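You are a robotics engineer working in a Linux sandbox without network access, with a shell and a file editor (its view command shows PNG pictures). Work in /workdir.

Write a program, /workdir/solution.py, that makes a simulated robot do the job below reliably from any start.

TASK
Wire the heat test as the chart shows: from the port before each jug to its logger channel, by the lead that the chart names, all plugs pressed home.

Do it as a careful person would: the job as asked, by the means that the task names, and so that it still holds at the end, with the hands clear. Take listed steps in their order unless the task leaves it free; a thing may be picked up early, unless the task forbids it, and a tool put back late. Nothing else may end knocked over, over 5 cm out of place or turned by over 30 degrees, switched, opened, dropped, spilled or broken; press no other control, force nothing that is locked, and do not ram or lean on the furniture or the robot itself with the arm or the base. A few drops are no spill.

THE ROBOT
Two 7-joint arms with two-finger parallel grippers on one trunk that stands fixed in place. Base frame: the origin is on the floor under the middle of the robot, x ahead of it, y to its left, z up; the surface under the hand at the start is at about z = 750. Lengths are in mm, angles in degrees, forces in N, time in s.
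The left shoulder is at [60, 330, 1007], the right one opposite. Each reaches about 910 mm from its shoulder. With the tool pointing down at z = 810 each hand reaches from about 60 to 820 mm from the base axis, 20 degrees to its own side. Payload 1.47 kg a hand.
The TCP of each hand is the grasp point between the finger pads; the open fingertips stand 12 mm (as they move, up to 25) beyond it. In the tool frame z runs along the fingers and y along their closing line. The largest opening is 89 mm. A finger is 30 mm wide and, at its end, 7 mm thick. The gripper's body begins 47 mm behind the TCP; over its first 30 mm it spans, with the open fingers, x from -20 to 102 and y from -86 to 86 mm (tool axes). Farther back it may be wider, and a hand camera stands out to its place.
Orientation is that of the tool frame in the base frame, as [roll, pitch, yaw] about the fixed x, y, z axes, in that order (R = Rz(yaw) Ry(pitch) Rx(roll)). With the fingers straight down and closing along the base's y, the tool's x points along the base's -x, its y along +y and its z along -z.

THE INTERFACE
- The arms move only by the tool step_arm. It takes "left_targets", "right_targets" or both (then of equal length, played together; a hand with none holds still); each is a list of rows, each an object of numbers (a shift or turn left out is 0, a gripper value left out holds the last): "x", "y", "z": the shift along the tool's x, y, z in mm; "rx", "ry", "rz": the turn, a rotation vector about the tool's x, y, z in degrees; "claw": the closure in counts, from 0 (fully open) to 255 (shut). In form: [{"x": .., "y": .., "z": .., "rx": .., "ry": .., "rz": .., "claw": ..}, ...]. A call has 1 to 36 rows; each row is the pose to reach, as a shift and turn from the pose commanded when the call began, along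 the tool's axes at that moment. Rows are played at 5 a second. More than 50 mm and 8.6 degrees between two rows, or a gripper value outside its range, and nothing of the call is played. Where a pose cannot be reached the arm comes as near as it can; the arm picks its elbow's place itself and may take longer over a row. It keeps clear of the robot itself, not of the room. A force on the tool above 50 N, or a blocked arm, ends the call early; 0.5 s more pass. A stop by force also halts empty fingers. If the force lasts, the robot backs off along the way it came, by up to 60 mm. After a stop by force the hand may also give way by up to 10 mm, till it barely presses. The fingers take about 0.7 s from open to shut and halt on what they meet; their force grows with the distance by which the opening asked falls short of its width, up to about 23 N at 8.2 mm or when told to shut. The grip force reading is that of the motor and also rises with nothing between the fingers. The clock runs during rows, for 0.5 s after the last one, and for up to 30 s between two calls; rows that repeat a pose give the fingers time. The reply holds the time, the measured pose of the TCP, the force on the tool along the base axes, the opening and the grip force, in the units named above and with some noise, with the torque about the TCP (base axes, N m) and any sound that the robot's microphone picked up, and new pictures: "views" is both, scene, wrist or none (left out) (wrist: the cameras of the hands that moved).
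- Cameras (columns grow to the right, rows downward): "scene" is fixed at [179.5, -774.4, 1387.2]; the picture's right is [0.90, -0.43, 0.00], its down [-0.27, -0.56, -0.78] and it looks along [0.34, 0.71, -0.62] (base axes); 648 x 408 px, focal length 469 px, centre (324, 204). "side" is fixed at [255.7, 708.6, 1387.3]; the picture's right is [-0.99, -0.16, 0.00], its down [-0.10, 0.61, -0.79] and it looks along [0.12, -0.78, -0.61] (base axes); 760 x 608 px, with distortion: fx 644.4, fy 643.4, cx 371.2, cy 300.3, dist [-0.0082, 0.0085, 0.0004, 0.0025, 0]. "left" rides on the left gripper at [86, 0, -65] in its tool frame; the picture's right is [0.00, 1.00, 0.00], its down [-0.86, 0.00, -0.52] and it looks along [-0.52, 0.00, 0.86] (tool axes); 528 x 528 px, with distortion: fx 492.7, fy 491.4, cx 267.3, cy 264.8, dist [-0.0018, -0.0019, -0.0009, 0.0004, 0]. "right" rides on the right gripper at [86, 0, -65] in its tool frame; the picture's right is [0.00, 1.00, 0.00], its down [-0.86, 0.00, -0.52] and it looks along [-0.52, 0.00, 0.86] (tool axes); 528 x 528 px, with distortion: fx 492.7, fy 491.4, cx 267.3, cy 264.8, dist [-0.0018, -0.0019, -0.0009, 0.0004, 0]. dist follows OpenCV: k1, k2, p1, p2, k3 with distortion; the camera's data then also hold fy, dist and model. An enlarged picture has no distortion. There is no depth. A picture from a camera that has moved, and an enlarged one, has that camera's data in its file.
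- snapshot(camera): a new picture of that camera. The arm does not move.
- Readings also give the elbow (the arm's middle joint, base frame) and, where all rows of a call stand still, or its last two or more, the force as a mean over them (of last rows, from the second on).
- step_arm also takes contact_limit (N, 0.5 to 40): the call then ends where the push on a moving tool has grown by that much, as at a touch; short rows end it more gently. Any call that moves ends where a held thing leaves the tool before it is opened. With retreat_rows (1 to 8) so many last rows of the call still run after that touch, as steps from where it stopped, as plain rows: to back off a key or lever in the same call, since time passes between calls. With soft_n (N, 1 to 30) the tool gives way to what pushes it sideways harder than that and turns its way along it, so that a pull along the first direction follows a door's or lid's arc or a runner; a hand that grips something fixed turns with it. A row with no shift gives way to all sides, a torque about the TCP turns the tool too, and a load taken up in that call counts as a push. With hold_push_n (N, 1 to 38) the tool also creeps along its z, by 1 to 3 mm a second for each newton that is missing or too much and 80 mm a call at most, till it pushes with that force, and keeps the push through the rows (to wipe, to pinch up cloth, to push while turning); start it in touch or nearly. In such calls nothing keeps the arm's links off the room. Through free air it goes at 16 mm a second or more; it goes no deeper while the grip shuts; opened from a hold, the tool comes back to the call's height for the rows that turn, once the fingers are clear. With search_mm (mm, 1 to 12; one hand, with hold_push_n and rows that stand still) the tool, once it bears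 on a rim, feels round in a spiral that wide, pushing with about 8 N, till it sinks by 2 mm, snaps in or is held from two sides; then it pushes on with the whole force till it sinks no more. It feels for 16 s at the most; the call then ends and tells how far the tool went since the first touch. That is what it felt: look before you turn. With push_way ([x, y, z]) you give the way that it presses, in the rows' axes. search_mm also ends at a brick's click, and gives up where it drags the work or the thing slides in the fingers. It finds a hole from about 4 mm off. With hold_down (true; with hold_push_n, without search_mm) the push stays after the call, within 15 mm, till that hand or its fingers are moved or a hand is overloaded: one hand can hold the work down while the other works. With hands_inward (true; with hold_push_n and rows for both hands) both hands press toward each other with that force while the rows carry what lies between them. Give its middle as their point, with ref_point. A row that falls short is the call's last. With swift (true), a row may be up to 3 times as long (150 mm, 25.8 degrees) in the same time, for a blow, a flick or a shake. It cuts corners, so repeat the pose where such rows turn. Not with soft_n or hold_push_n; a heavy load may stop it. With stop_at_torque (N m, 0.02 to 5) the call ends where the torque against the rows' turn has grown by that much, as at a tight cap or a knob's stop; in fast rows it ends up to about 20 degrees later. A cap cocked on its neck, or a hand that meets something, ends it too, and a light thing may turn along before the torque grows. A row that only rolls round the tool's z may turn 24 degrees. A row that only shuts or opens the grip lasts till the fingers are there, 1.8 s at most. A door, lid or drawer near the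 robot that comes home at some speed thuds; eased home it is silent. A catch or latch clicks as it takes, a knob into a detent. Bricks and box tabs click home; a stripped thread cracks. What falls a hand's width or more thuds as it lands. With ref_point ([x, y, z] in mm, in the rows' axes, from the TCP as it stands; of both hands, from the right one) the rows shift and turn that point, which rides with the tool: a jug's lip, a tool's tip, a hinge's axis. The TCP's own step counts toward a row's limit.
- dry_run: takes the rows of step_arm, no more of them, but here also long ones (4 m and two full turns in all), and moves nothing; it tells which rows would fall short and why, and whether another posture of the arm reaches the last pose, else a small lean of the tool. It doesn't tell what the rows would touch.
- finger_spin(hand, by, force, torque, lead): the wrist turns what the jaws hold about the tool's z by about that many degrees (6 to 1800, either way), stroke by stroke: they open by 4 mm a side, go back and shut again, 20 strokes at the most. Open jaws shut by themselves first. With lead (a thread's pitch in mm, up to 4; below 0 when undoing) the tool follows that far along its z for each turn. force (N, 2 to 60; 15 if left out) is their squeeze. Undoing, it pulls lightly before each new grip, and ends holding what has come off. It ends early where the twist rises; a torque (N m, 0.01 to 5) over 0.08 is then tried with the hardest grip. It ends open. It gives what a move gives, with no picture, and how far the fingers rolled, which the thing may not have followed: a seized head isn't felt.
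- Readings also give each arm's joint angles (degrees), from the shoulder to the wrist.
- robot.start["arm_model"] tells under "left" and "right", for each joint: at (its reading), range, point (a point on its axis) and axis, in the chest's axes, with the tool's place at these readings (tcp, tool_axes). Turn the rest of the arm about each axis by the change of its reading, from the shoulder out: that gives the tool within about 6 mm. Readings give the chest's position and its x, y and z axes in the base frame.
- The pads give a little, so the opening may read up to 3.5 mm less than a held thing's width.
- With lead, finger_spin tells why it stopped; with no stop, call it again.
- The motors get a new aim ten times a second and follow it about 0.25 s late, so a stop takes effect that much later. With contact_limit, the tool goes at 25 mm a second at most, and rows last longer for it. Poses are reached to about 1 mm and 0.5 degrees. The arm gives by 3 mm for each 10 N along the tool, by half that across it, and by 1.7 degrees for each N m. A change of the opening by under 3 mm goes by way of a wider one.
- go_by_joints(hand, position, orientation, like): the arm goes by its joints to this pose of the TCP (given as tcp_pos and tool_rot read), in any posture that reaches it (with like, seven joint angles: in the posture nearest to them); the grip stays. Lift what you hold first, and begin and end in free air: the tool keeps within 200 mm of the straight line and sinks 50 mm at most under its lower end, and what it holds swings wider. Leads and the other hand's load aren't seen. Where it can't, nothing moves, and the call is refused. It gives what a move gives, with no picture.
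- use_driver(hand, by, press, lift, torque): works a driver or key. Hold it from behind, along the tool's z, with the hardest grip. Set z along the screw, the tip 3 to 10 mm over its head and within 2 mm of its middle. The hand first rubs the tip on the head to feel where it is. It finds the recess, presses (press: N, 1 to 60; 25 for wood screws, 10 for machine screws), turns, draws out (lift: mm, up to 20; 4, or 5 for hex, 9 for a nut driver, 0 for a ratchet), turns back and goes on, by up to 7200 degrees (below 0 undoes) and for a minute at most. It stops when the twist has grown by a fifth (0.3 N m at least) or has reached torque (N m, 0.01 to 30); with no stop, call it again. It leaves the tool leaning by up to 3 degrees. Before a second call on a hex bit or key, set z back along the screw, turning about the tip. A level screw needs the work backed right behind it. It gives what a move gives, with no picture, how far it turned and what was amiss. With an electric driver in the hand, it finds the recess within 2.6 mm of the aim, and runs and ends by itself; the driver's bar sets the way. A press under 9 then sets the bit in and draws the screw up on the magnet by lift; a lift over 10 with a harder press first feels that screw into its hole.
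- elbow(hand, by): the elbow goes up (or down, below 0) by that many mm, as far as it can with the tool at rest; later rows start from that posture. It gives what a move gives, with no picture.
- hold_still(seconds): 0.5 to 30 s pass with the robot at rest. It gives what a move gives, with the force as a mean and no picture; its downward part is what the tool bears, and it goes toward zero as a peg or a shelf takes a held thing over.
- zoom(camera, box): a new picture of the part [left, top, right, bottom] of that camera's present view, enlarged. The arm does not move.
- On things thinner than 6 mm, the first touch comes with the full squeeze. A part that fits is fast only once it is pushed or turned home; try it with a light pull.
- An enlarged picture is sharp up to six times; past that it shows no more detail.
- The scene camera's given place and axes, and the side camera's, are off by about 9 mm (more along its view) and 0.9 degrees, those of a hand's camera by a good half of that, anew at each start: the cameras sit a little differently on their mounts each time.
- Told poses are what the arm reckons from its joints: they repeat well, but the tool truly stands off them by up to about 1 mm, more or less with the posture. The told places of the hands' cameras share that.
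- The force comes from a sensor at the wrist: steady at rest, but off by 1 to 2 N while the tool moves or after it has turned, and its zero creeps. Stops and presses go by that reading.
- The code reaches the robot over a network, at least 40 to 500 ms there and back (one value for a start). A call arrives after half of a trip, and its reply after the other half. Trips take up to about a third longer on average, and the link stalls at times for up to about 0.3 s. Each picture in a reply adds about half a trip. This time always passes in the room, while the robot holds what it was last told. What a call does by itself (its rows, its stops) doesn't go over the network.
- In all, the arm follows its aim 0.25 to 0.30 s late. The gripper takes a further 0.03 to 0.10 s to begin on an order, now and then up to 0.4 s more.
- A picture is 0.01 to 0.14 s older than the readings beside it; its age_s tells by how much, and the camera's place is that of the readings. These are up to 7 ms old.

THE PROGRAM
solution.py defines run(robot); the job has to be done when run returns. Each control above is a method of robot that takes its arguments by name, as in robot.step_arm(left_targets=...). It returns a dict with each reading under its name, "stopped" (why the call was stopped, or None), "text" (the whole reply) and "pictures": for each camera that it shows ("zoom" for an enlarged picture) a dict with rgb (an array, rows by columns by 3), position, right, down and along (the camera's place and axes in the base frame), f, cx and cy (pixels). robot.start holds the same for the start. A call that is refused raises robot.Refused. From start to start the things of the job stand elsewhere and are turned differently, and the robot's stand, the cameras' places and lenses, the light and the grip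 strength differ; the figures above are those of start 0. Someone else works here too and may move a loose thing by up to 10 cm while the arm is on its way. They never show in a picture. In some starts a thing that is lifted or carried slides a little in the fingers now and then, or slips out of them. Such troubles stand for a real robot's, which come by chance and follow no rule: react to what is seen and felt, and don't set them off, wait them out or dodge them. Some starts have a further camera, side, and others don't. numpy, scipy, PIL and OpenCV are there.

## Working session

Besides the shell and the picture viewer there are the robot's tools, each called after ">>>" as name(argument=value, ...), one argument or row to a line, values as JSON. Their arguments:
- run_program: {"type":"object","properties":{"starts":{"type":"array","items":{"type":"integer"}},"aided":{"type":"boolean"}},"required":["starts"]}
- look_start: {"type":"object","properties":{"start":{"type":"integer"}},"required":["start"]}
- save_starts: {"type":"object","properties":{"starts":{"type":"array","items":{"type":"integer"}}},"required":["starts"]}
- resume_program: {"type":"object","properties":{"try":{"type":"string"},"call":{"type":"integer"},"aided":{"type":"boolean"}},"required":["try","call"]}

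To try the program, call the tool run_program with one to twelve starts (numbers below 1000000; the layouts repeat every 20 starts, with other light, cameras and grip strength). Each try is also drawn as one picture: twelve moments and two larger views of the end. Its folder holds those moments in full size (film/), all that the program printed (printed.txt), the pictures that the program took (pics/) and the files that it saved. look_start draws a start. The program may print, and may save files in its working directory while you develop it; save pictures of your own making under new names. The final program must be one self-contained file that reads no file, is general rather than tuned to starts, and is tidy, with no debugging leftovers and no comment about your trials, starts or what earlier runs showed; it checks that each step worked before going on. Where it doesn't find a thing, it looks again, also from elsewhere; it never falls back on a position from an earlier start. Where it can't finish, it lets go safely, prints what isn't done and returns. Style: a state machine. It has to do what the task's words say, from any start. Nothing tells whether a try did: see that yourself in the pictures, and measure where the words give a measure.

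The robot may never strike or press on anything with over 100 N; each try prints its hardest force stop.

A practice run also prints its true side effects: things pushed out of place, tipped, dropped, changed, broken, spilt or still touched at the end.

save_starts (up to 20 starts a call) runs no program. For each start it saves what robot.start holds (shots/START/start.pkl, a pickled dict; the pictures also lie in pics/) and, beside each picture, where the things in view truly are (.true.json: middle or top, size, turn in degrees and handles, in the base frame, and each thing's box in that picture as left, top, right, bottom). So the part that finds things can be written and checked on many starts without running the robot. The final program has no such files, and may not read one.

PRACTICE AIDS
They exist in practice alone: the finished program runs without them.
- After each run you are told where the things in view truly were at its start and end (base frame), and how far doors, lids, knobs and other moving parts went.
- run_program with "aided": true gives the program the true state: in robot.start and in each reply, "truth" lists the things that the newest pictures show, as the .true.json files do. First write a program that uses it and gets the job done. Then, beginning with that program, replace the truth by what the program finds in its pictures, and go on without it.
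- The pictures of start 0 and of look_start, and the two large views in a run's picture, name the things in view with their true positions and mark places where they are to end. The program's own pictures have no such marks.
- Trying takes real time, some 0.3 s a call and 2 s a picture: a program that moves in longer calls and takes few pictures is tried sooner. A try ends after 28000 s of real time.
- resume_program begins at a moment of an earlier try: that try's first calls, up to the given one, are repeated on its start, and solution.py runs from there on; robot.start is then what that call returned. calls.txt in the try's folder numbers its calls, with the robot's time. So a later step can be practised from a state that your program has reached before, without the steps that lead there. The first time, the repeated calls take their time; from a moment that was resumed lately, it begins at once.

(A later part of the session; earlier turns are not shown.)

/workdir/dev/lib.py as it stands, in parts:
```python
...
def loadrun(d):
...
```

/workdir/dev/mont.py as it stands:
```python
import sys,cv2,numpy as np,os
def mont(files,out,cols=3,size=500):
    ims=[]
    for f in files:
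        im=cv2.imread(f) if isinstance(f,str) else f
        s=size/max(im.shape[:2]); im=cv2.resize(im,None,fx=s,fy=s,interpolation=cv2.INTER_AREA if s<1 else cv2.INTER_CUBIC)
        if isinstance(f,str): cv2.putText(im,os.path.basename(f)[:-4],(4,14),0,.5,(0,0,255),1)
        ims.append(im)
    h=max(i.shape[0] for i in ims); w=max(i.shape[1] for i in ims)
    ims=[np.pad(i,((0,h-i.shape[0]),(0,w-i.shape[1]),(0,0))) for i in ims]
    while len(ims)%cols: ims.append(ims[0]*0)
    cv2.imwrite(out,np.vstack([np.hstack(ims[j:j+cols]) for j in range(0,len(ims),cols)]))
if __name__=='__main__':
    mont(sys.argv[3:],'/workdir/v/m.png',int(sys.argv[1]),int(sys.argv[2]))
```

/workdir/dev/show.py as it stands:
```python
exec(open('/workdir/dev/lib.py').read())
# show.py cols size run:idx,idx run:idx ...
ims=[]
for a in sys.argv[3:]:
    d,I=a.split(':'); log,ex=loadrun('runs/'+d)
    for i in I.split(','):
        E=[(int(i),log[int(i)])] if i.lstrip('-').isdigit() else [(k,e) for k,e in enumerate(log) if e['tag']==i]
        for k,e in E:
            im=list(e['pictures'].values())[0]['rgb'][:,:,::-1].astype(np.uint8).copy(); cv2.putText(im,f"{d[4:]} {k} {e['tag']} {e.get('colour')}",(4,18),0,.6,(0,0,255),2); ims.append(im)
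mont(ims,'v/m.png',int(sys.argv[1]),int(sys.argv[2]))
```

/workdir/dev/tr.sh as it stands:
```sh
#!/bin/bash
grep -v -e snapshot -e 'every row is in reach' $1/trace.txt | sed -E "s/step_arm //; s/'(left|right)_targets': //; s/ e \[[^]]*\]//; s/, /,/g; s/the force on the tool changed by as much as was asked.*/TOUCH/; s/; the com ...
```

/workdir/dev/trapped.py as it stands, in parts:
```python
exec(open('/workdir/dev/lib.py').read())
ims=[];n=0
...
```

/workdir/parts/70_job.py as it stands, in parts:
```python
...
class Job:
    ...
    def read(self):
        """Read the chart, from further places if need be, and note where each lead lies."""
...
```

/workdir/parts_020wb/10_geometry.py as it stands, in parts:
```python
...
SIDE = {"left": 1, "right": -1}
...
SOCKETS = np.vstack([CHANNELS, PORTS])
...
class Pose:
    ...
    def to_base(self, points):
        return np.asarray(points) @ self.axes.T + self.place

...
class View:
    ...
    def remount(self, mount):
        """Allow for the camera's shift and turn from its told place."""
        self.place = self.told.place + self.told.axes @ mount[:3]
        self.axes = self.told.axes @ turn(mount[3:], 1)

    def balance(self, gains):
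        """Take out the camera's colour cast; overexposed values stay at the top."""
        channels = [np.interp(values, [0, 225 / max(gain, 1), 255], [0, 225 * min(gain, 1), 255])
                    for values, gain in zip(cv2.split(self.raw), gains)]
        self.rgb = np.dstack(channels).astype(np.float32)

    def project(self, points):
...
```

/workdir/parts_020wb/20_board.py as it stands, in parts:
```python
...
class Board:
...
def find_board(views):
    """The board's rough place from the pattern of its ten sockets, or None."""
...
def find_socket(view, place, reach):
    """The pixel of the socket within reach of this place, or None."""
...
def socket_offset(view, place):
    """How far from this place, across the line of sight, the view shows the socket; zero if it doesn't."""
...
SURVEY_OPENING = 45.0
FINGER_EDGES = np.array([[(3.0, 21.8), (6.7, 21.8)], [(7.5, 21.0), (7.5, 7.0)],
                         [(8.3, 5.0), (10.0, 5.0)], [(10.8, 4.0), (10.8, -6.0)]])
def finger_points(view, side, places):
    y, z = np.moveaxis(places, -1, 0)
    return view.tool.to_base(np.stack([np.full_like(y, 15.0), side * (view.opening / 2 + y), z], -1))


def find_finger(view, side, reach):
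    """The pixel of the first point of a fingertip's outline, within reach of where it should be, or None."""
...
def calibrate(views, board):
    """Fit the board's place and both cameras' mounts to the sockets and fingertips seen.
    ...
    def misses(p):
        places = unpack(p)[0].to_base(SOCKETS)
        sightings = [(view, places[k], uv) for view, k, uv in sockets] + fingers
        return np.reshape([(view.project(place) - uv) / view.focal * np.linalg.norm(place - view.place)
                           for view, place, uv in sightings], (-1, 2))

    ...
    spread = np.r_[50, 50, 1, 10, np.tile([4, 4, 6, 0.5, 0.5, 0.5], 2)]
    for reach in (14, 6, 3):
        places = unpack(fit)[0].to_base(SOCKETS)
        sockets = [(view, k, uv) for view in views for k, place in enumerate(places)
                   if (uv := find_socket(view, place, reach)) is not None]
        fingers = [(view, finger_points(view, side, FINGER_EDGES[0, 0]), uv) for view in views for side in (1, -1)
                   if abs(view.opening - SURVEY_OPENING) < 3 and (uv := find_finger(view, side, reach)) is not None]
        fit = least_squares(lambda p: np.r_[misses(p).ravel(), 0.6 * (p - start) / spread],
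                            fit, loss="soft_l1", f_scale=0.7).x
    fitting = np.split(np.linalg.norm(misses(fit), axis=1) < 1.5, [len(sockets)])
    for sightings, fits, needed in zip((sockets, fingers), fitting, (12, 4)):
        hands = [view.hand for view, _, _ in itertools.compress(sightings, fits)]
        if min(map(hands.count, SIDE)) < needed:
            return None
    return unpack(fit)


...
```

View /workdir/v/m.png

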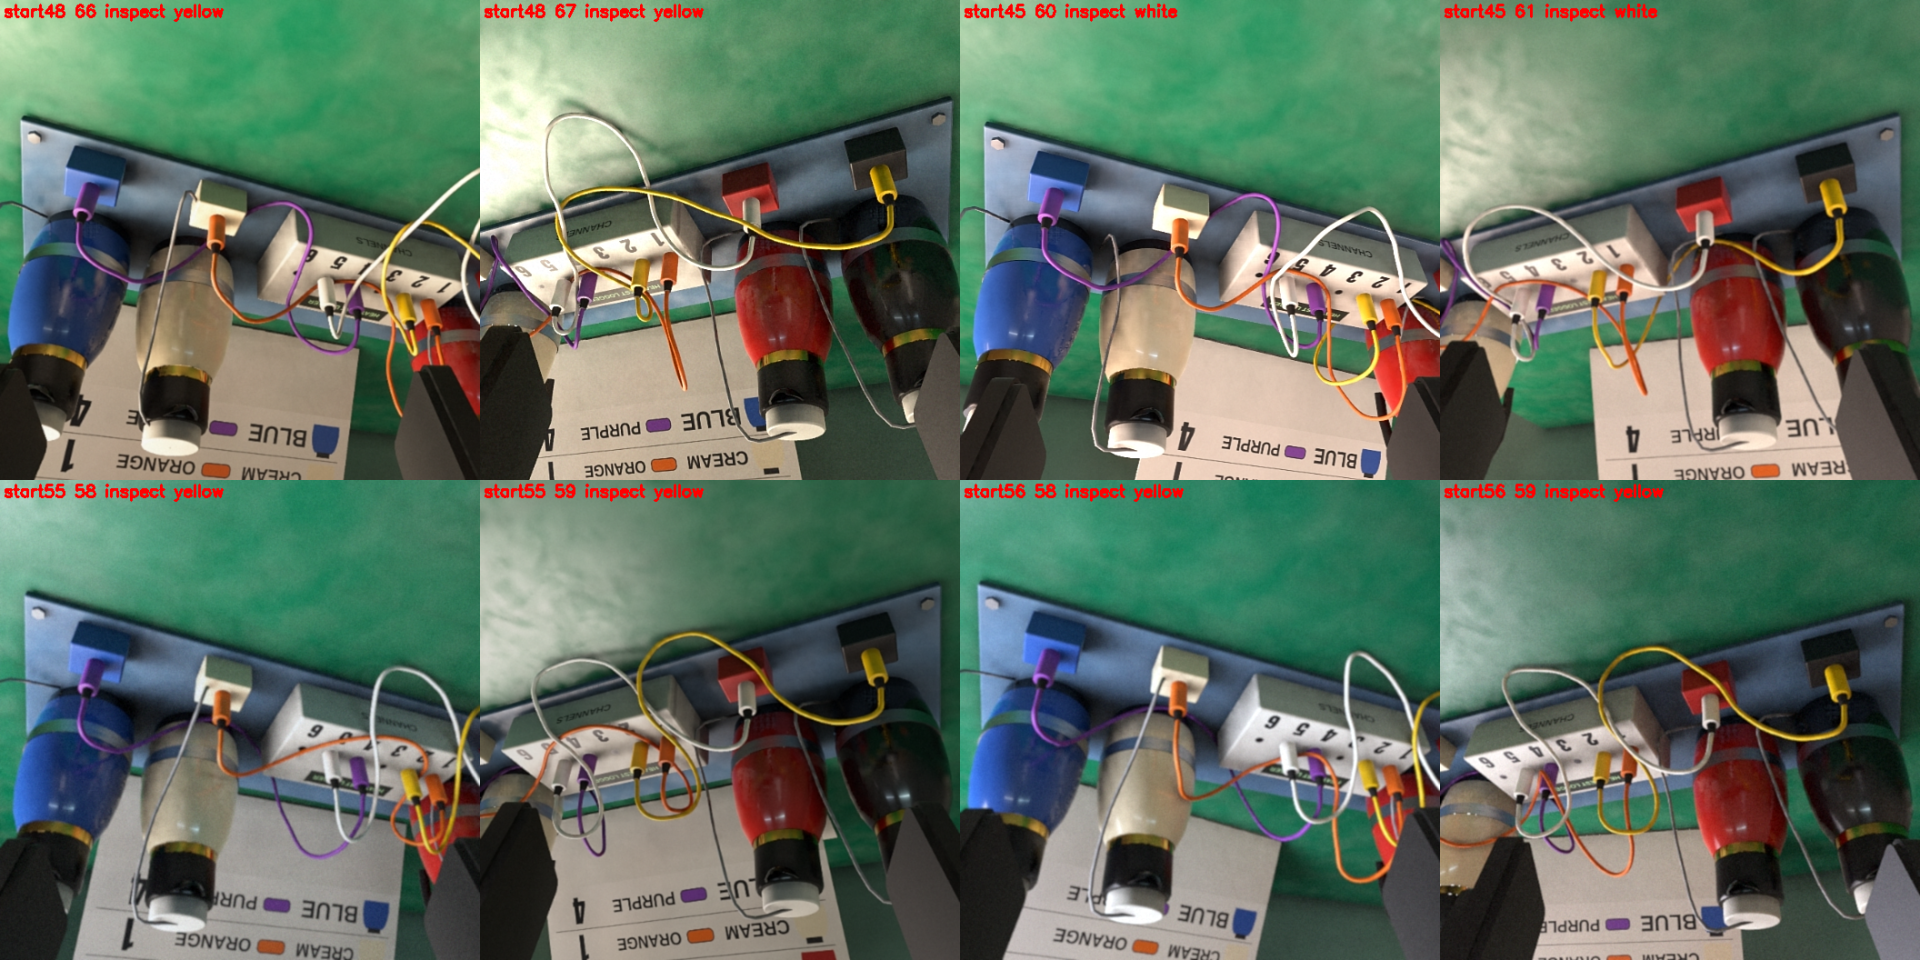

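```bash
cd /workdir && cat dev/tr.sh; for s in 41 52; do sed -n 1,45p runs/023_start$s/trace.txt | sed -E "s/ q \[[^]]*\]//; s/ e \[[^]]*\]//" | cut -c1-170 | grep -v snapshot; echo; done
```

```text
#!/bin/bash
grep -v -e snapshot -e 'every row is in reach' $1/trace.txt | sed -E "s/step_arm //; s/'(left|right)_targets': //; s/ e \[[^]]*\]//; s/, /,/g; s/the force on the tool changed by as much as was asked.*/TOUCH/; s/; the commanded pose[^']*//" | cut -c1-${2:-210}
== survey None None None 
1 go_by_joints right {} t 8.6 [363.9, -651.4, 1052.3] [180.0, -21.2, -120.0] F [0.0, 0.0, -0.2] w 88.9 ['heard: rip, rip']
2 go_by_joints left {} t 15.2 [428.6, 187.1, 1188.8] [-180.0, 36.8, 163.1] F [0.3, 0.4, 1.2] w 88.9 ['heard: rip']
3 dry_run left {'left_targets': 1} every row is in reach pic 0
4 step_arm left {'left_targets': 2} t 16.8 [428.7, 188.2, 1189.0] [-180.0, 36.8, 163.0] F [0.3, 0.5, 1.2] w 88.9 
6 go_by_joints left {} t 19.1 [465.4, 159.9, 960.8] [-179.9, 26.7, 149.0] F [0.0, 0.4, 1.3] w 88.9 
7 dry_run left {'left_targets': 1} every row is in reach pic 1
8 step_arm left {'left_targets': 2} t 21.2 [465.5, 158.9, 960.3] [-179.9, 26.8, 149.0] F [0.2, 0.2, 1.2] w 45.1 
10 dry_run left {'left_targets': 3} every row is in reach pic 2
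11 step_arm left {'left_targets': 6} t 24.0 [579.1, 120.9, 1003.2] [-180.0, -6.3, 138.9] F [0.2, 0.0, 0.7] w 45.1 
13 dry_run left {'left_targets': 3} every row is in reach pic 3
14 step_arm left {'left_targets': 7} t 27.0 [611.3, 191.8, 1030.8] [179.7, -6.0, 94.3] F [0.2, 0.5, 1.4] w 45.1 
16 go_by_joints left {} t 29.9 [458.4, 272.6, 1050.0] [179.6, -31.0, 89.0] F [0.4, 0.4, 0.4] w 45.1 
17 dry_run left {'left_targets': 1} every row is in reach pic 4
18 step_arm left {'left_targets': 2} t 31.5 [458.3, 273.4, 1049.9] [-179.7, -31.1, 88.8] F [0.6, 0.5, 0.4] w 45.1 
20 go_by_joints left {} t 35.2 [364.4, 649.7, 1052.1] [179.9, -21.4, 120.0] F [0.4, 0.3, 0.4] w 45.1 
21 go_by_joints right {} t 37.7 [423.5, -120.7, 1189.2] [180.0, 37.0, -165.0] F [0.0, -0.2, -0.2] w 88.9 
22 dry_run right {'right_targets': 1} every row is in reach pic 5
23 step_arm right {'right_targets': 2} t 39.3 [423.4, -121.0, 1189.0] [179.9, 36.9, -165.0] F [-0.2, 0.0, 0.1] w 88.9 
25 go_by_joints right {} t 41.5 [461.2, -94.2, 960.6] [179.9, 26.6, -150.9] F [-0.2, 0.2, 0.1] w 88.9 
26 dry_run right {'right_targets': 1} every row is in reach pic 6
27 step_arm right {'right_targets': 2} t 43.1 [461.4, -94.6, 960.6] [-179.8, 27.1, -151.1] F [-0.1, -0.1, 0.0] w 44.4 
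29 dry_run right {'right_targets': 3} every row is in reach pic 7
30 step_arm right {'right_targets': 6} t 45.9 [575.6, -60.2, 1002.0] [179.9, -6.5, -141.1] F [-0.2, 0.0, -0.1] w 44.4 
32 dry_run right {'right_targets': 4} every row is in reach pic 8
33 step_arm right {'right_targets': 8} t 49.2 [606.2, -130.5, 1031.4] [179.9, -6.2, -95.9] F [-0.2, 0.3, -0.4] w 44.4 
35 go_by_joints right {} t 51.9 [449.7, -206.8, 1049.8] [180.0, -31.0, -90.9] F [0.0, 0.1, -0.1] w 44.4 
36 dry_run right {'right_targets': 1} every row is in reach pic 9
37 step_arm right {'right_targets': 2} t 53.5 [449.8, -207.1, 1049.8] [179.9, -31.1, -90.9] F [0.2, 0.2, -0.3] w 44.4 
== survey None right None 
39 go_by_joints right {} t 64.1 [363.7, -651.3, 1052.2] [179.8, -21.1, -119.8] F [0.2, 0.1, 0.0] w 44.4 
40 go_by_joints left {} t 67.5 [428.6, 185.1, 1189.3] [179.8, 36.8, 164.0] F [0.4, 0.4, 1.1] w 45.1 
41 dry_run left {'left_targets': 1} every row is in reach pic 10
42 step_arm left {'left_targets': 2} t 69.6 [429.1, 186.3, 1189.3] [-180.0, 36.8, 164.1] F [0.2, 0.3, 1.2] w 88.9 

== survey None None None 
1 go_by_joints right {} t 7.9 [363.3, -651.5, 1052.1] [180.0, -21.1, -120.2] F [-0.1, -0.2, 0.1] w 88.7 ['heard: rip']
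2 go_by_joints left {} t 14.6 [336.2, 227.1, 1189.0] [179.9, 36.6, 164.1] F [0.4, 2.2, 1.3] w 88.7 ['heard: rip, rip']
3 dry_run left {'left_targets': 1} every row is in reach pic 0
4 step_arm left {'left_targets': 2} t 16.1 [335.2, 227.8, 1188.9] [-179.9, 36.9, 163.9] F [0.4, 1.9, 1.3] w 88.7 
6 go_by_joints left {} t 18.2 [373.9, 199.7, 960.3] [179.9, 26.9, 150.0] F [0.1, 1.5, 1.3] w 88.7 
7 dry_run left {'left_targets': 1} every row is in reach pic 1
8 step_arm left {'left_targets': 2} t 19.7 [373.6, 199.6, 960.5] [-179.8, 26.5, 150.2] F [0.0, 1.5, 1.3] w 45.2 
10 dry_run left {'left_targets': 3} every row is in reach pic 2
11 step_arm left {'left_targets': 6} t 22.5 [486.3, 164.2, 1004.1] [-179.9, -6.0, 139.7] F [-0.3, -0.5, 0.4] w 45.2 
13 dry_run left {'left_targets': 3} every row is in reach pic 3
14 step_arm left {'left_targets': 7} t 25.5 [518.5, 233.9, 1030.3] [-180.0, -6.2, 95.4] F [-0.2, -1.1, 1.4] w 45.2 
16 go_by_joints left {} t 27.9 [364.0, 313.1, 1050.5] [179.8, -30.9, 90.0] F [-0.6, -2.5, 0.9] w 45.2 
17 dry_run left {'left_targets': 1} every row is in reach pic 4
18 step_arm left {'left_targets': 2} t 29.4 [363.7, 313.1, 1049.1] [-179.9, -31.5, 90.0] F [-0.5, -2.4, 0.9] w 45.2 
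20 go_by_joints left {} t 31.8 [362.8, 652.9, 1051.6] [-179.9, -20.9, 120.0] F [-0.6, -1.7, 0.5] w 45.2 
21 go_by_joints right {} t 34.4 [335.3, -80.8, 1189.3] [-179.7, 36.9, -163.7] F [0.0, 0.0, 0.5] w 88.7 
22 dry_run right {'right_targets': 1} every row is in reach pic 5
23 step_arm right {'right_targets': 2} t 36.0 [336.7, -81.6, 1189.1] [179.6, 36.9, -164.6] F [-0.3, -0.1, -0.1] w 88.7 
25 go_by_joints right {} t 38.1 [373.3, -54.3, 961.2] [179.7, 26.7, -150.2] F [0.0, -0.1, 0.2] w 88.7 
26 dry_run right {'right_targets': 1} every row is in reach pic 6
27 step_arm right {'right_targets': 2} t 39.6 [373.7, -53.6, 960.6] [-179.6, 26.8, -149.9] F [0.3, 0.0, 0.0] w 44.5 
29 dry_run right {'right_targets': 3} every row is in reach pic 7
30 step_arm right {'right_targets': 6} t 42.3 [486.5, -17.4, 1002.4] [-179.9, -6.0, -139.9] F [-0.1, 0.3, 0.1] w 44.5 
32 dry_run right {'right_targets': 3} every row is in reach pic 8
33 step_arm right {'right_targets': 7} t 45.3 [519.3, -88.2, 1030.1] [179.7, -6.4, -95.1] F [0.3, 0.0, 0.5] w 44.5 
35 go_by_joints right {} t 47.9 [364.3, -167.2, 1050.1] [-180.0, -31.1, -90.0] F [0.3, 0.2, 0.3] w 44.5 
36 dry_run right {'right_targets': 1} every row is in reach pic 9
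37 step_arm right {'right_targets': 2} t 49.4 [364.4, -167.1, 1049.9] [179.9, -31.2, -89.9] F [0.4, 0.2, 0.1] w 44.5 
== survey None right None 
39 go_by_joints right {} t 61.1 [363.7, -650.6, 1052.4] [-179.8, -21.1, -119.9] F [0.1, 0.3, 0.0] w 44.5 
40 go_by_joints left {} t 63.5 [329.9, 232.7, 1188.7] [179.8, 36.6, 163.9] F [0.3, 2.3, 1.2] w 45.2 
41 dry_run left {'left_targets': 1} every row is in reach pic 10
42 step_arm left {'left_targets': 2} t 65.0 [329.5, 234.2, 1190.0] [-179.7, 37.2, 164.1] F [0.3, 2.1, 1.2] w 88.7 
```

```bash
cd /workdir && cat > dev/cal1.py <<'E'
exec(open('/workdir/dev/lib.py').read())
src=open('parts/20_board.py').read()
src=src.replace("        if min(map(hands.count, SIDE)) < needed:","        print('   seen',Counter(v.hand for v,_,_ in sightings),'fit',Counter(hands))\n        if min(map(hands.count, SIDE)) < needed:").replace("    fitting = np.split","    print(fit)\n    fitting = np.split").replace('''f_scale=0.7).x
''','''f_scale=0.7).x
        print(' reach',reach,len(sockets),len(fingers),fit)
''')
exec(src)
for r in sys.argv[1:]:
    log,ex=loadrun('runs/'+r)
    S=[e['view'] for e in log if e['tag']=='survey']
    for v in S+ex['views0']: v.remount(np.zeros(6)); v.balance(np.ones(3))
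    b=find_board(ex['views0']); print(r,b,ex['board'],ex['mounts'])
    V=ex['views0']+[S[i] for i in (1,2,3,6,7,8,4,9)]
    print(calibrate(V,b))
E
python3 dev/cal1.py 023_start41 023_start52 023_start55
```

```text
023_start41 Board(origin=array([614.,  30., 750.]), yaw=np.float64(-1.0)) (array([617.2,  30.5, 749.9]), np.float64(0.15669394006423573)) {'left': array([-2.9, -0.8, -4.3, -0. ,  0.6,  0.1]), 'right': array([-2.4,  3.5, -2.5, -0. , -0.5, -0.3])}
 reach 14 55 16 [616.8  30.9 750.1   0.2  -3.3  -0.7  -5.    0.    0.7   0.1  -2.9   2.7  -1.9  -0.2  -0.3  -0.3]
 reach 6 54 16 [616.9  30.9 750.2   0.2  -3.1  -1.   -4.6  -0.    0.7   0.   -3.1   3.1  -2.7  -0.1  -0.3  -0.3]
 reach 3 54 16 [616.9  30.9 750.2   0.2  -3.1  -0.9  -4.6  -0.    0.7   0.   -3.1   3.   -2.7  -0.1  -0.3  -0.3]
[616.9  30.9 750.2   0.2  -3.1  -0.9  -4.6  -0.    0.7   0.   -3.1   3.   -2.7  -0.1  -0.3  -0.3]
   seen Counter({'left': 31, 'right': 23}) fit Counter({'left': 30, 'right': 6})
None
023_start52 Board(origin=array([524.,  73., 750.]), yaw=np.float64(0.0)) (array([516.9,  79.9, 750.1]), np.float64(0.16212084736279167)) {'left': array([-3.4,  7.1, -6.9, -0.3,  0.2, -0.3]), 'right': array([ 2.7, -5.9, -8.9, -0.2,  0.3, -0.6])}
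 reach 14 41 15 [517.6  79.  751.    0.   -4.6  14.   -1.5   3.5   0.9  -0.3   2.8  -4.4  -9.6  -0.    0.2  -0.4]
 reach 6 34 16 [517.6  78.8 749.9   0.   -5.3  16.1 -10.    4.4   1.1  -0.2   2.9  -5.5  -8.4  -0.1   0.2  -0.4]
 reach 3 34 16 [517.7  78.8 749.9   0.   -5.   14.6  -6.9   4.1   1.   -0.1   2.9  -5.5  -8.4  -0.1   0.2  -0.4]
[517.7  78.8 749.9   0.   -5.   14.6  -6.9   4.1   1.   -0.1   2.9  -5.5  -8.4  -0.1   0.2  -0.4]
   seen Counter({'right': 31, 'left': 3}) fit Counter({'right': 31, 'left': 1})
None
023_start55 Board(origin=array([520.,  82., 750.]), yaw=np.float64(1.0)) (array([516. ,  79.9, 751. ]), np.float64(-0.08208099902612404)) {'left': array([ 0.5,  0.4, -6. , -0.5, -0.5,  0.2]), 'right': array([ 2.2, -4. ,  4.2, -0.1, -0.4,  0.2])}
 reach 14 50 16 [515.9  79.9 751.2  -0.1   0.8   0.4  -6.5  -0.5  -0.5   0.2   2.2  -4.    3.9  -0.   -0.4   0.2]
 reach 6 50 16 [516.   79.9 751.   -0.1   0.5   0.4  -6.   -0.5  -0.5   0.2   2.2  -4.1   4.2  -0.1  -0.4   0.2]
 reach 3 50 16 [516.   79.9 751.   -0.1   0.5   0.4  -6.   -0.5  -0.5   0.2   2.2  -4.    4.2  -0.1  -0.4   0.2]
[516.   79.9 751.   -0.1   0.5   0.4  -6.   -0.5  -0.5   0.2   2.2  -4.    4.2  -0.1  -0.4   0.2]
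   seen Counter({'right': 29, 'left': 21}) fit Counter({'right': 29, 'left': 19})
   seen Counter({'left': 8, 'right': 8}) fit Counter({'left': 8, 'right': 8})
(Board(origin=array([516. ,  79.9, 751. ]), yaw=np.float64(-0.08208099902612404)), {'left': array([ 0.5,  0.4, -6. , -0.5, -0.5,  0.2]), 'right': array([ 2.2, -4. ,  4.2, -0.1, -0.4,  0.2])})
```

```bash
cd /workdir && cat > dev/cal2.py <<'E'
exec(open('/workdir/dev/lib.py').read())
src=open('parts/20_board.py').read()
src=src.replace("    fitting = np.split","""    M=misses(fit); np.set_printoptions(precision=2); print(fit); np.set_printoptions(precision=1)
    for i,v in enumerate(views): print(i,v.hand,v.opening,' '.join('%s:%s'%(k if isinstance(k,int) else 'F',m) for (w,k,_),m in zip(sockets+fingers,M) if w is v))
    fitting = np.split""")
exec(src)
for r in sys.argv[1:]:
    log,ex=loadrun('runs/'+r)
    S=[e['view'] for e in log if e['tag']=='survey']
    for v in S+ex['views0']: v.remount(np.zeros(6)); v.balance(np.ones(3))
    b=find_board(ex['views0']); print(r,b,ex['board'],ex['mounts'])
    V=ex['views0']+[S[i] for i in (1,2,3,6,7,8,4,9)]
    print(calibrate(V,b))
    print([ (t['name'],t.get('centre')) for t in log[2]['truth'] if 'channel' in t['name'] or 'logger' in t['name']])
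E
python3 dev/cal2.py 023_start41; python3 dev/show.py 4 480 023_start41:6,7,8,9
```

```text
023_start41 Board(origin=array([614.,  30., 750.]), yaw=np.float64(-1.0)) (array([617.2,  30.5, 749.9]), np.float64(0.15669394006423573)) {'left': array([-2.9, -0.8, -4.3, -0. ,  0.6,  0.1]), 'right': array([-2.4,  3.5, -2.5, -0. , -0.5, -0.3])}
[616.89  30.87 750.18   0.19  -3.12  -0.92  -4.58  -0.02   0.67   0.04  -3.1    3.    -2.69  -0.14  -0.28  -0.33]
0 left 88.9 0:[0.5 0.2] 1:[0.5 0.2] 2:[0.5 0.1] 3:[0.5 0.1] 4:[0.6 0. ] 5:[0.6 0.1] 7:[0.7 0.3]
1 right 88.9 3:[1.4 2.4] 4:[1.3 2.3] 5:[1.2 2.2] 8:[1.2 2. ] 9:[1.3 1.7]
2 left 45.1 0:[0.2 0.2] 1:[0.2 0.3] 2:[0.1 0.2] 3:[0.1 0.2] 4:[0.  0.2] 5:[0.1 0.2] 7:[0.3 0.2] 8:[-0.3  0.1] F:[0.2 0.1] F:[ 0.1 -0.1]
3 left 45.1 0:[ 0.2 -0.3] 1:[ 0.1 -0.2] 2:[ 0.1 -0.2] 3:[ 0.1 -0.1] 5:[-0.1 -0.1] 7:[ 0.3 -0.5] 8:[-0.1  0. ] F:[0.1 0.2] F:[ 0.1 -0.1]
4 left 45.1 0:[-1.  -0.5] 1:[-1.1 -0.4] 2:[-1.  -0.2] 3:[-1.  -0.2] 4:[-1.1 -0.1] 5:[-1.1  0. ] 7:[-1.2 -0.7] 8:[-1.   0.3] F:[0.1 0.3] F:[0.2 0. ]
5 right 44.4 0:[-2.2 -0.2] 1:[-2.1 -0.2] 2:[-2.1 -0.2] 3:[-2.  -0.3] 4:[-2.  -0.3] 5:[-2.1 -0.4] 7:[-2.3 -0.1] 8:[-2.2 -0.6] F:[0.4 0.2] F:[0.3 0.1]
6 right 44.4 2:[-0.8  0.3] 3:[-0.8  0.3] 4:[-0.7  0.2] 5:[-0.7  0.1] 8:[-0.4 -0.1] F:[0.3 0.1] F:[0.3 0.2]
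7 right 44.4 5:[ 0.5 -1.7] 7:[ 0.1 -1.3] 8:[ 0.6 -2. ] F:[ 0.2 -0.1] F:[0.5 0.2]
8 left 45.1 6:[-1.4 -0.8] F:[0.1 0.2] F:[0.1 0.2]
9 right 44.4 8:[ 0.8 -2.4] 9:[ 0.7 -2.3] F:[0.4 0.4] F:[0.4 0.3]
None
[]
```

View /workdir/v/m.png

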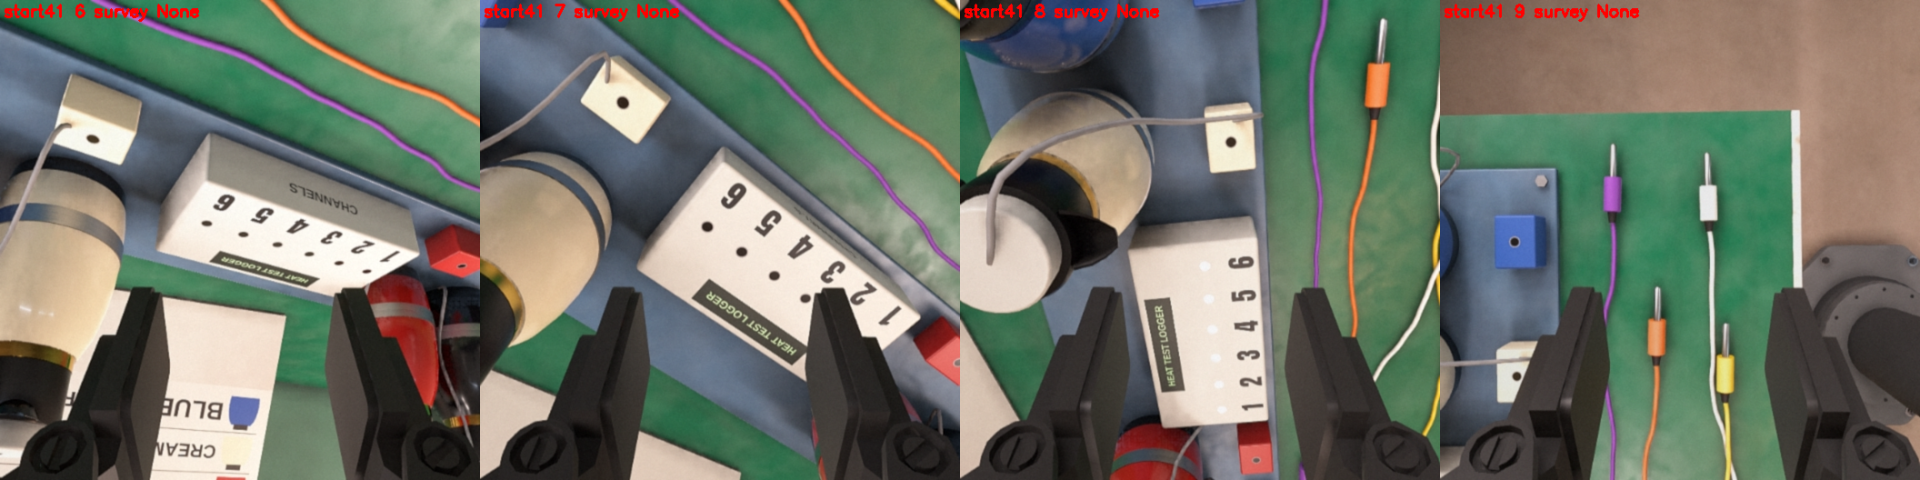

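```bash
cd /workdir && cat > dev/cal3.py <<'E'
exec(open('/workdir/dev/lib.py').read())
def calibrate1(views, board, reaches=(14,14,6,3)):
    def unpack(p):
        for view in views:
            view.remount(p[4:])
        return Board(p[:3], p[3]), p[4:]
    def misses(p):
        places = unpack(p)[0].to_base(SOCKETS)
        sightings = [(view, places[k], uv) for view, k, uv in sockets] + fingers
        return np.reshape([(view.project(place) - uv) / view.focal * np.linalg.norm(place - view.place)
                           for view, place, uv in sightings], (-1, 2))
    start = fit = np.r_[board.origin, board.yaw, np.zeros(6)]
    spread = np.array([50, 50, 1, 10, 4, 4, 6, 0.5, 0.5, 0.5])
    for reach in reaches:
        places = unpack(fit)[0].to_base(SOCKETS)
        sockets = [(view, k, uv) for view in views for k, place in enumerate(places)
                   if (uv := find_socket(view, place, reach)) is not None]
        fingers = [(view, finger_points(view, side, FINGER_EDGES[0, 0]), uv) for view in views for side in (1, -1)
                   if abs(view.opening - SURVEY_OPENING) < 3 and (uv := find_finger(view, side, reach)) is not None]
        fit = least_squares(lambda p: np.r_[misses(p).ravel(), 0.6 * (p - start) / spread],
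                            fit, loss="soft_l1", f_scale=0.7).x
    m=np.linalg.norm(misses(fit), axis=1)
    return (*unpack(fit), len(sockets), (m[:len(sockets)]<1.5).sum(), len(fingers), np.median(m[:len(sockets)]))
A=[];B=[]
for d in sorted(sum((glob.glob('runs/'+a+'*') for a in sys.argv[1:]),[])):
    if not os.path.exists(d+'/log.pkl'): continue
    log,ex=loadrun(d)
    S=[e['view'] for e in log if e['tag']=='survey'][-10:]
    if len(S)<10: continue
    J=Board(*ex['board'])
    for h in SIDE:
        V=[v for v in ex['views0']+[S[i] for i in (1,2,3,6,7,8,4,9)] if v.hand==h]
        for v in V: v.remount(np.zeros(6)); v.balance(np.ones(3))
        b0=find_board(V)
        if not b0: print(d,h,'no board'); continue
        b,m,*st=calibrate1(V,b0,(14,6,3))
        a_,b_=[],[]
        for e in log:
            if e['tag']=='align' and 'zoom' not in e['pictures'] and e['view'].hand==h:
                v=e['view']; v.remount(ex['mounts'][h]); o1=socket_offset(v,J.to_base(SOCKETS[e['socket']]))
                v.remount(m); o2=socket_offset(v,b.to_base(SOCKETS[e['socket']]))
                if o1.any() and o2.any(): a_.append(np.linalg.norm(o1)); b_.append(np.linalg.norm(o2))
        A+=a_;B+=b_
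        print(d[5:],h[0],'rough',(b0.origin-b.origin)[:2],'db',b.origin-J.origin,'dm',m-ex['mounts'][h],st[:3],'%.2f'%st[3],'off %.2f %.2f'%(np.mean(a_),np.mean(b_)),flush=True)
print(np.mean(A),np.mean(B),np.percentile(A,[90,99]),np.percentile(B,[90,99]))
E
python3 dev/cal3.py 020 021 023 2>&1 | sed 's/np.int64//'
```

```text
Still running in the background as job /tmp/bash_jobs.1000/17fa1bbdb469 (pid 7003).
```

```bash
cd /workdir; ls /tmp/bash_jobs.1000/17fa1bbdb469; cat /tmp/bash_jobs.1000/17fa1bbdb469/std*; ps aux | grep -c cal3; ps aux --sort=-%cpu | head -5; free -m
```

```text
pid
stderr
stdout
waiter
1
USER       PID %CPU %MEM    VSZ   RSS TTY      STAT START   TIME COMMAND
agent     7006 37.0  0.0      0     0 ?        Zl   10:15   7:46 [python3.13] <defunct>
root        52  3.6  0.0      0     0 ?        S    03:11  16:12 [kswapd0]
root      7080  0.5  0.0      0     0 ?        I    10:30   0:02 [kworker/0:1-events]
               total        used        free      shared  buff/cache   available
Mem:            3984         914        3169          13          49        3069
Swap:              0           0           0
```

```bash
cd /workdir; for d in runs/021_* runs/023_*; do timeout 100 python3 dev/cal3.py $(basename $d) 2>&1 | sed 's/np.int64//' | head -2; done
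```

```text
021_start27 l rough [-5.  -9.6] db [-1.7 -0.2 -0.1] dm [ 0.7 -0.2 -0.8  0.  -0.3  0.3] [28, (28), 8] 0.19 off 0.86 0.49
021_start27 r rough [-2.8  2.3] db [ 1.1 -0.1  0.1] dm [ 0.2  0.   0.5 -0.1 -0.1  0.2] [25, (25), 7] 0.14 off 1.43 1.16
021_start32 l rough [-2.8  6.1] db [-0.4 -0.5  0.2] dm [ 0.1 -0.3 -0.4 -0.1 -0.1  0. ] [24, (24), 8] 0.23 off 0.50 0.41
021_start32 r rough [-2.5 12.4] db [0.2 0.3 0.1] dm [ 0.1 -0.1  0.1 -0.1 -0.   0.1] [31, (31), 7] 0.28 off 1.02 1.07
021_start43 l rough [-0.7  0.3] db [ 0.8  1.3 -0.6] dm [-0.4  0.2  0.5  0.1  0.2 -0.1] [25, (25), 8] 0.27 off 1.73 0.98
021_start43 r rough [5.5 5.2] db [-1.3 -0.7  0.3] dm [-0.4 -0.2 -1.   0.1  0.1 -0.2] [27, (27), 8] 0.23 off 1.47 1.10
023_start41 l rough [-0.6 -0.7] db [ 0.4 -0.8 -0.3] dm [ 0.1  0.1  0.3 -0.  -0.   0. ] [31, (31), 8] 0.19 off 0.29 0.43
023_start41 r rough [-3.8 -1.7] db [-3.3  3.2  1.8] dm [-1.2 -0.7 -1.4 -0.3  0.8 -0.1] [21, (21), 8] 0.55 off 2.19 1.51
023_start45 l rough [ 0.3 -3.1] db [ 1.5  0.9 -0.6] dm [-0.5  0.4  1.1  0.1  0.2 -0.3] [29, (29), 8] 0.30 off 1.58 0.40
023_start45 r rough [-3.1 13.6] db [-1.1 -0.8  0.3] dm [-0.3 -0.  -0.4  0.1  0.  -0.2] [29, (28), 7] 0.54 off 1.18 0.77
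023_start47 l rough [1.6 1.7] db [-0.3 -0.9  0.3] dm [ 0.1 -0.2 -0.3 -0.1 -0.1 -0. ] [25, (25), 8] 0.24 off 0.41 1.20
023_start47 r rough [-3.4  3.4] db [ 0.8  1.3 -0.1] dm [ 0.3  0.   0.1 -0.1  0.   0.2] [22, (22), 7] 0.51 off 0.89 1.11
023_start48 l rough [2.8 7.3] db [-0.7  1.4 -0.6] dm [ 0.2  0.1 -0.3  0.2  0.   0.3] [22, (22), 8] 0.17 off 1.00 0.80
023_start48 r rough [8.8 8.1] db [ 1.2 -1.5 -0.2] dm [ 0.5  0.5  0.9  0.1 -0.3  0.2] [27, (27), 8] 0.25 off 1.76 0.98
023_start49 l rough [-2.  -7.8] db [ 0.4 -0.1  0.1] dm [-0.1  0.   0.2 -0.   0.  -0.1] [30, (30), 8] 0.16 off 0.41 0.35
023_start49 r rough [-1.6 -0.2] db [-1.   0.4  0.2] dm [-0.3 -0.2 -0.5 -0.   0.2 -0.1] [21, (21), 7] 0.45 off 1.73 1.15
023_start52 l rough [-8.5 11. ] db [-0.4  1.1 -0.8] dm [ 0.   0.1 -0.   0.2  0.1  0.2] [26, (26), 8] 0.17 off 0.69 0.67
023_start52 r rough [7.1 0.1] db [ 0.9 -1.  -0.3] dm [ 0.1  0.2  0.7  0.1 -0.2  0.1] [32, (32), 8] 0.19 off 0.96 0.71
023_start55 l rough [-1.6  4.4] db [ 1.6  1.7 -0.6] dm [-0.6  0.5  1.   0.1  0.4  0. ] [21, (21), 8] 0.41 off 1.78 0.43
023_start55 r rough [1.2 6.9] db [-0.2 -0.8 -0.6] dm [ 0.   0.1 -0.   0.1 -0.1 -0.1] [29, (29), 8] 0.27 off 1.32 1.45
023_start56 l rough [ 8.5 -1.4] db [ 0.9 -0.6  0.1] dm [ 0.4  0.1  0.6 -0.1 -0.1 -0. ] [28, (28), 8] 0.29 off 0.65 0.81
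023_start56 r rough [-3.4 -3. ] db [-1.2  1.   0.7] dm [-0.1 -0.3 -0.5 -0.1  0.2 -0.1] [27, (27), 7] 0.19 off 1.25 0.83
023_start57 l rough [-2.7  4.9] db [-1.9 -0.9  0.4] dm [-0.  -0.2 -1.   0.  -0.2  0.1] [20, (20), 7] 0.13 off 1.23 0.43
023_start57 r rough [ 6.  14.2] db [0.4 0.8 0.6] dm [ 0.  -0.3  0.4 -0.2  0.   0.1] [22, (22), 7] 0.21 off 0.75 1.04
023_start58 l rough [4.9 0.6] db [ 1.9  1.9 -0.3] dm [-0.2 -0.1  0.   0.   0.3 -0.4] [25, (25), 8] 0.26 off 2.19 0.66
023_start58 r rough [3.1 2.4] db [-1.3 -1.   0.2] dm [-0.  -0.3 -0.7  0.1 -0.  -0.2] [29, (29), 7] 0.20 off 1.39 1.60
```

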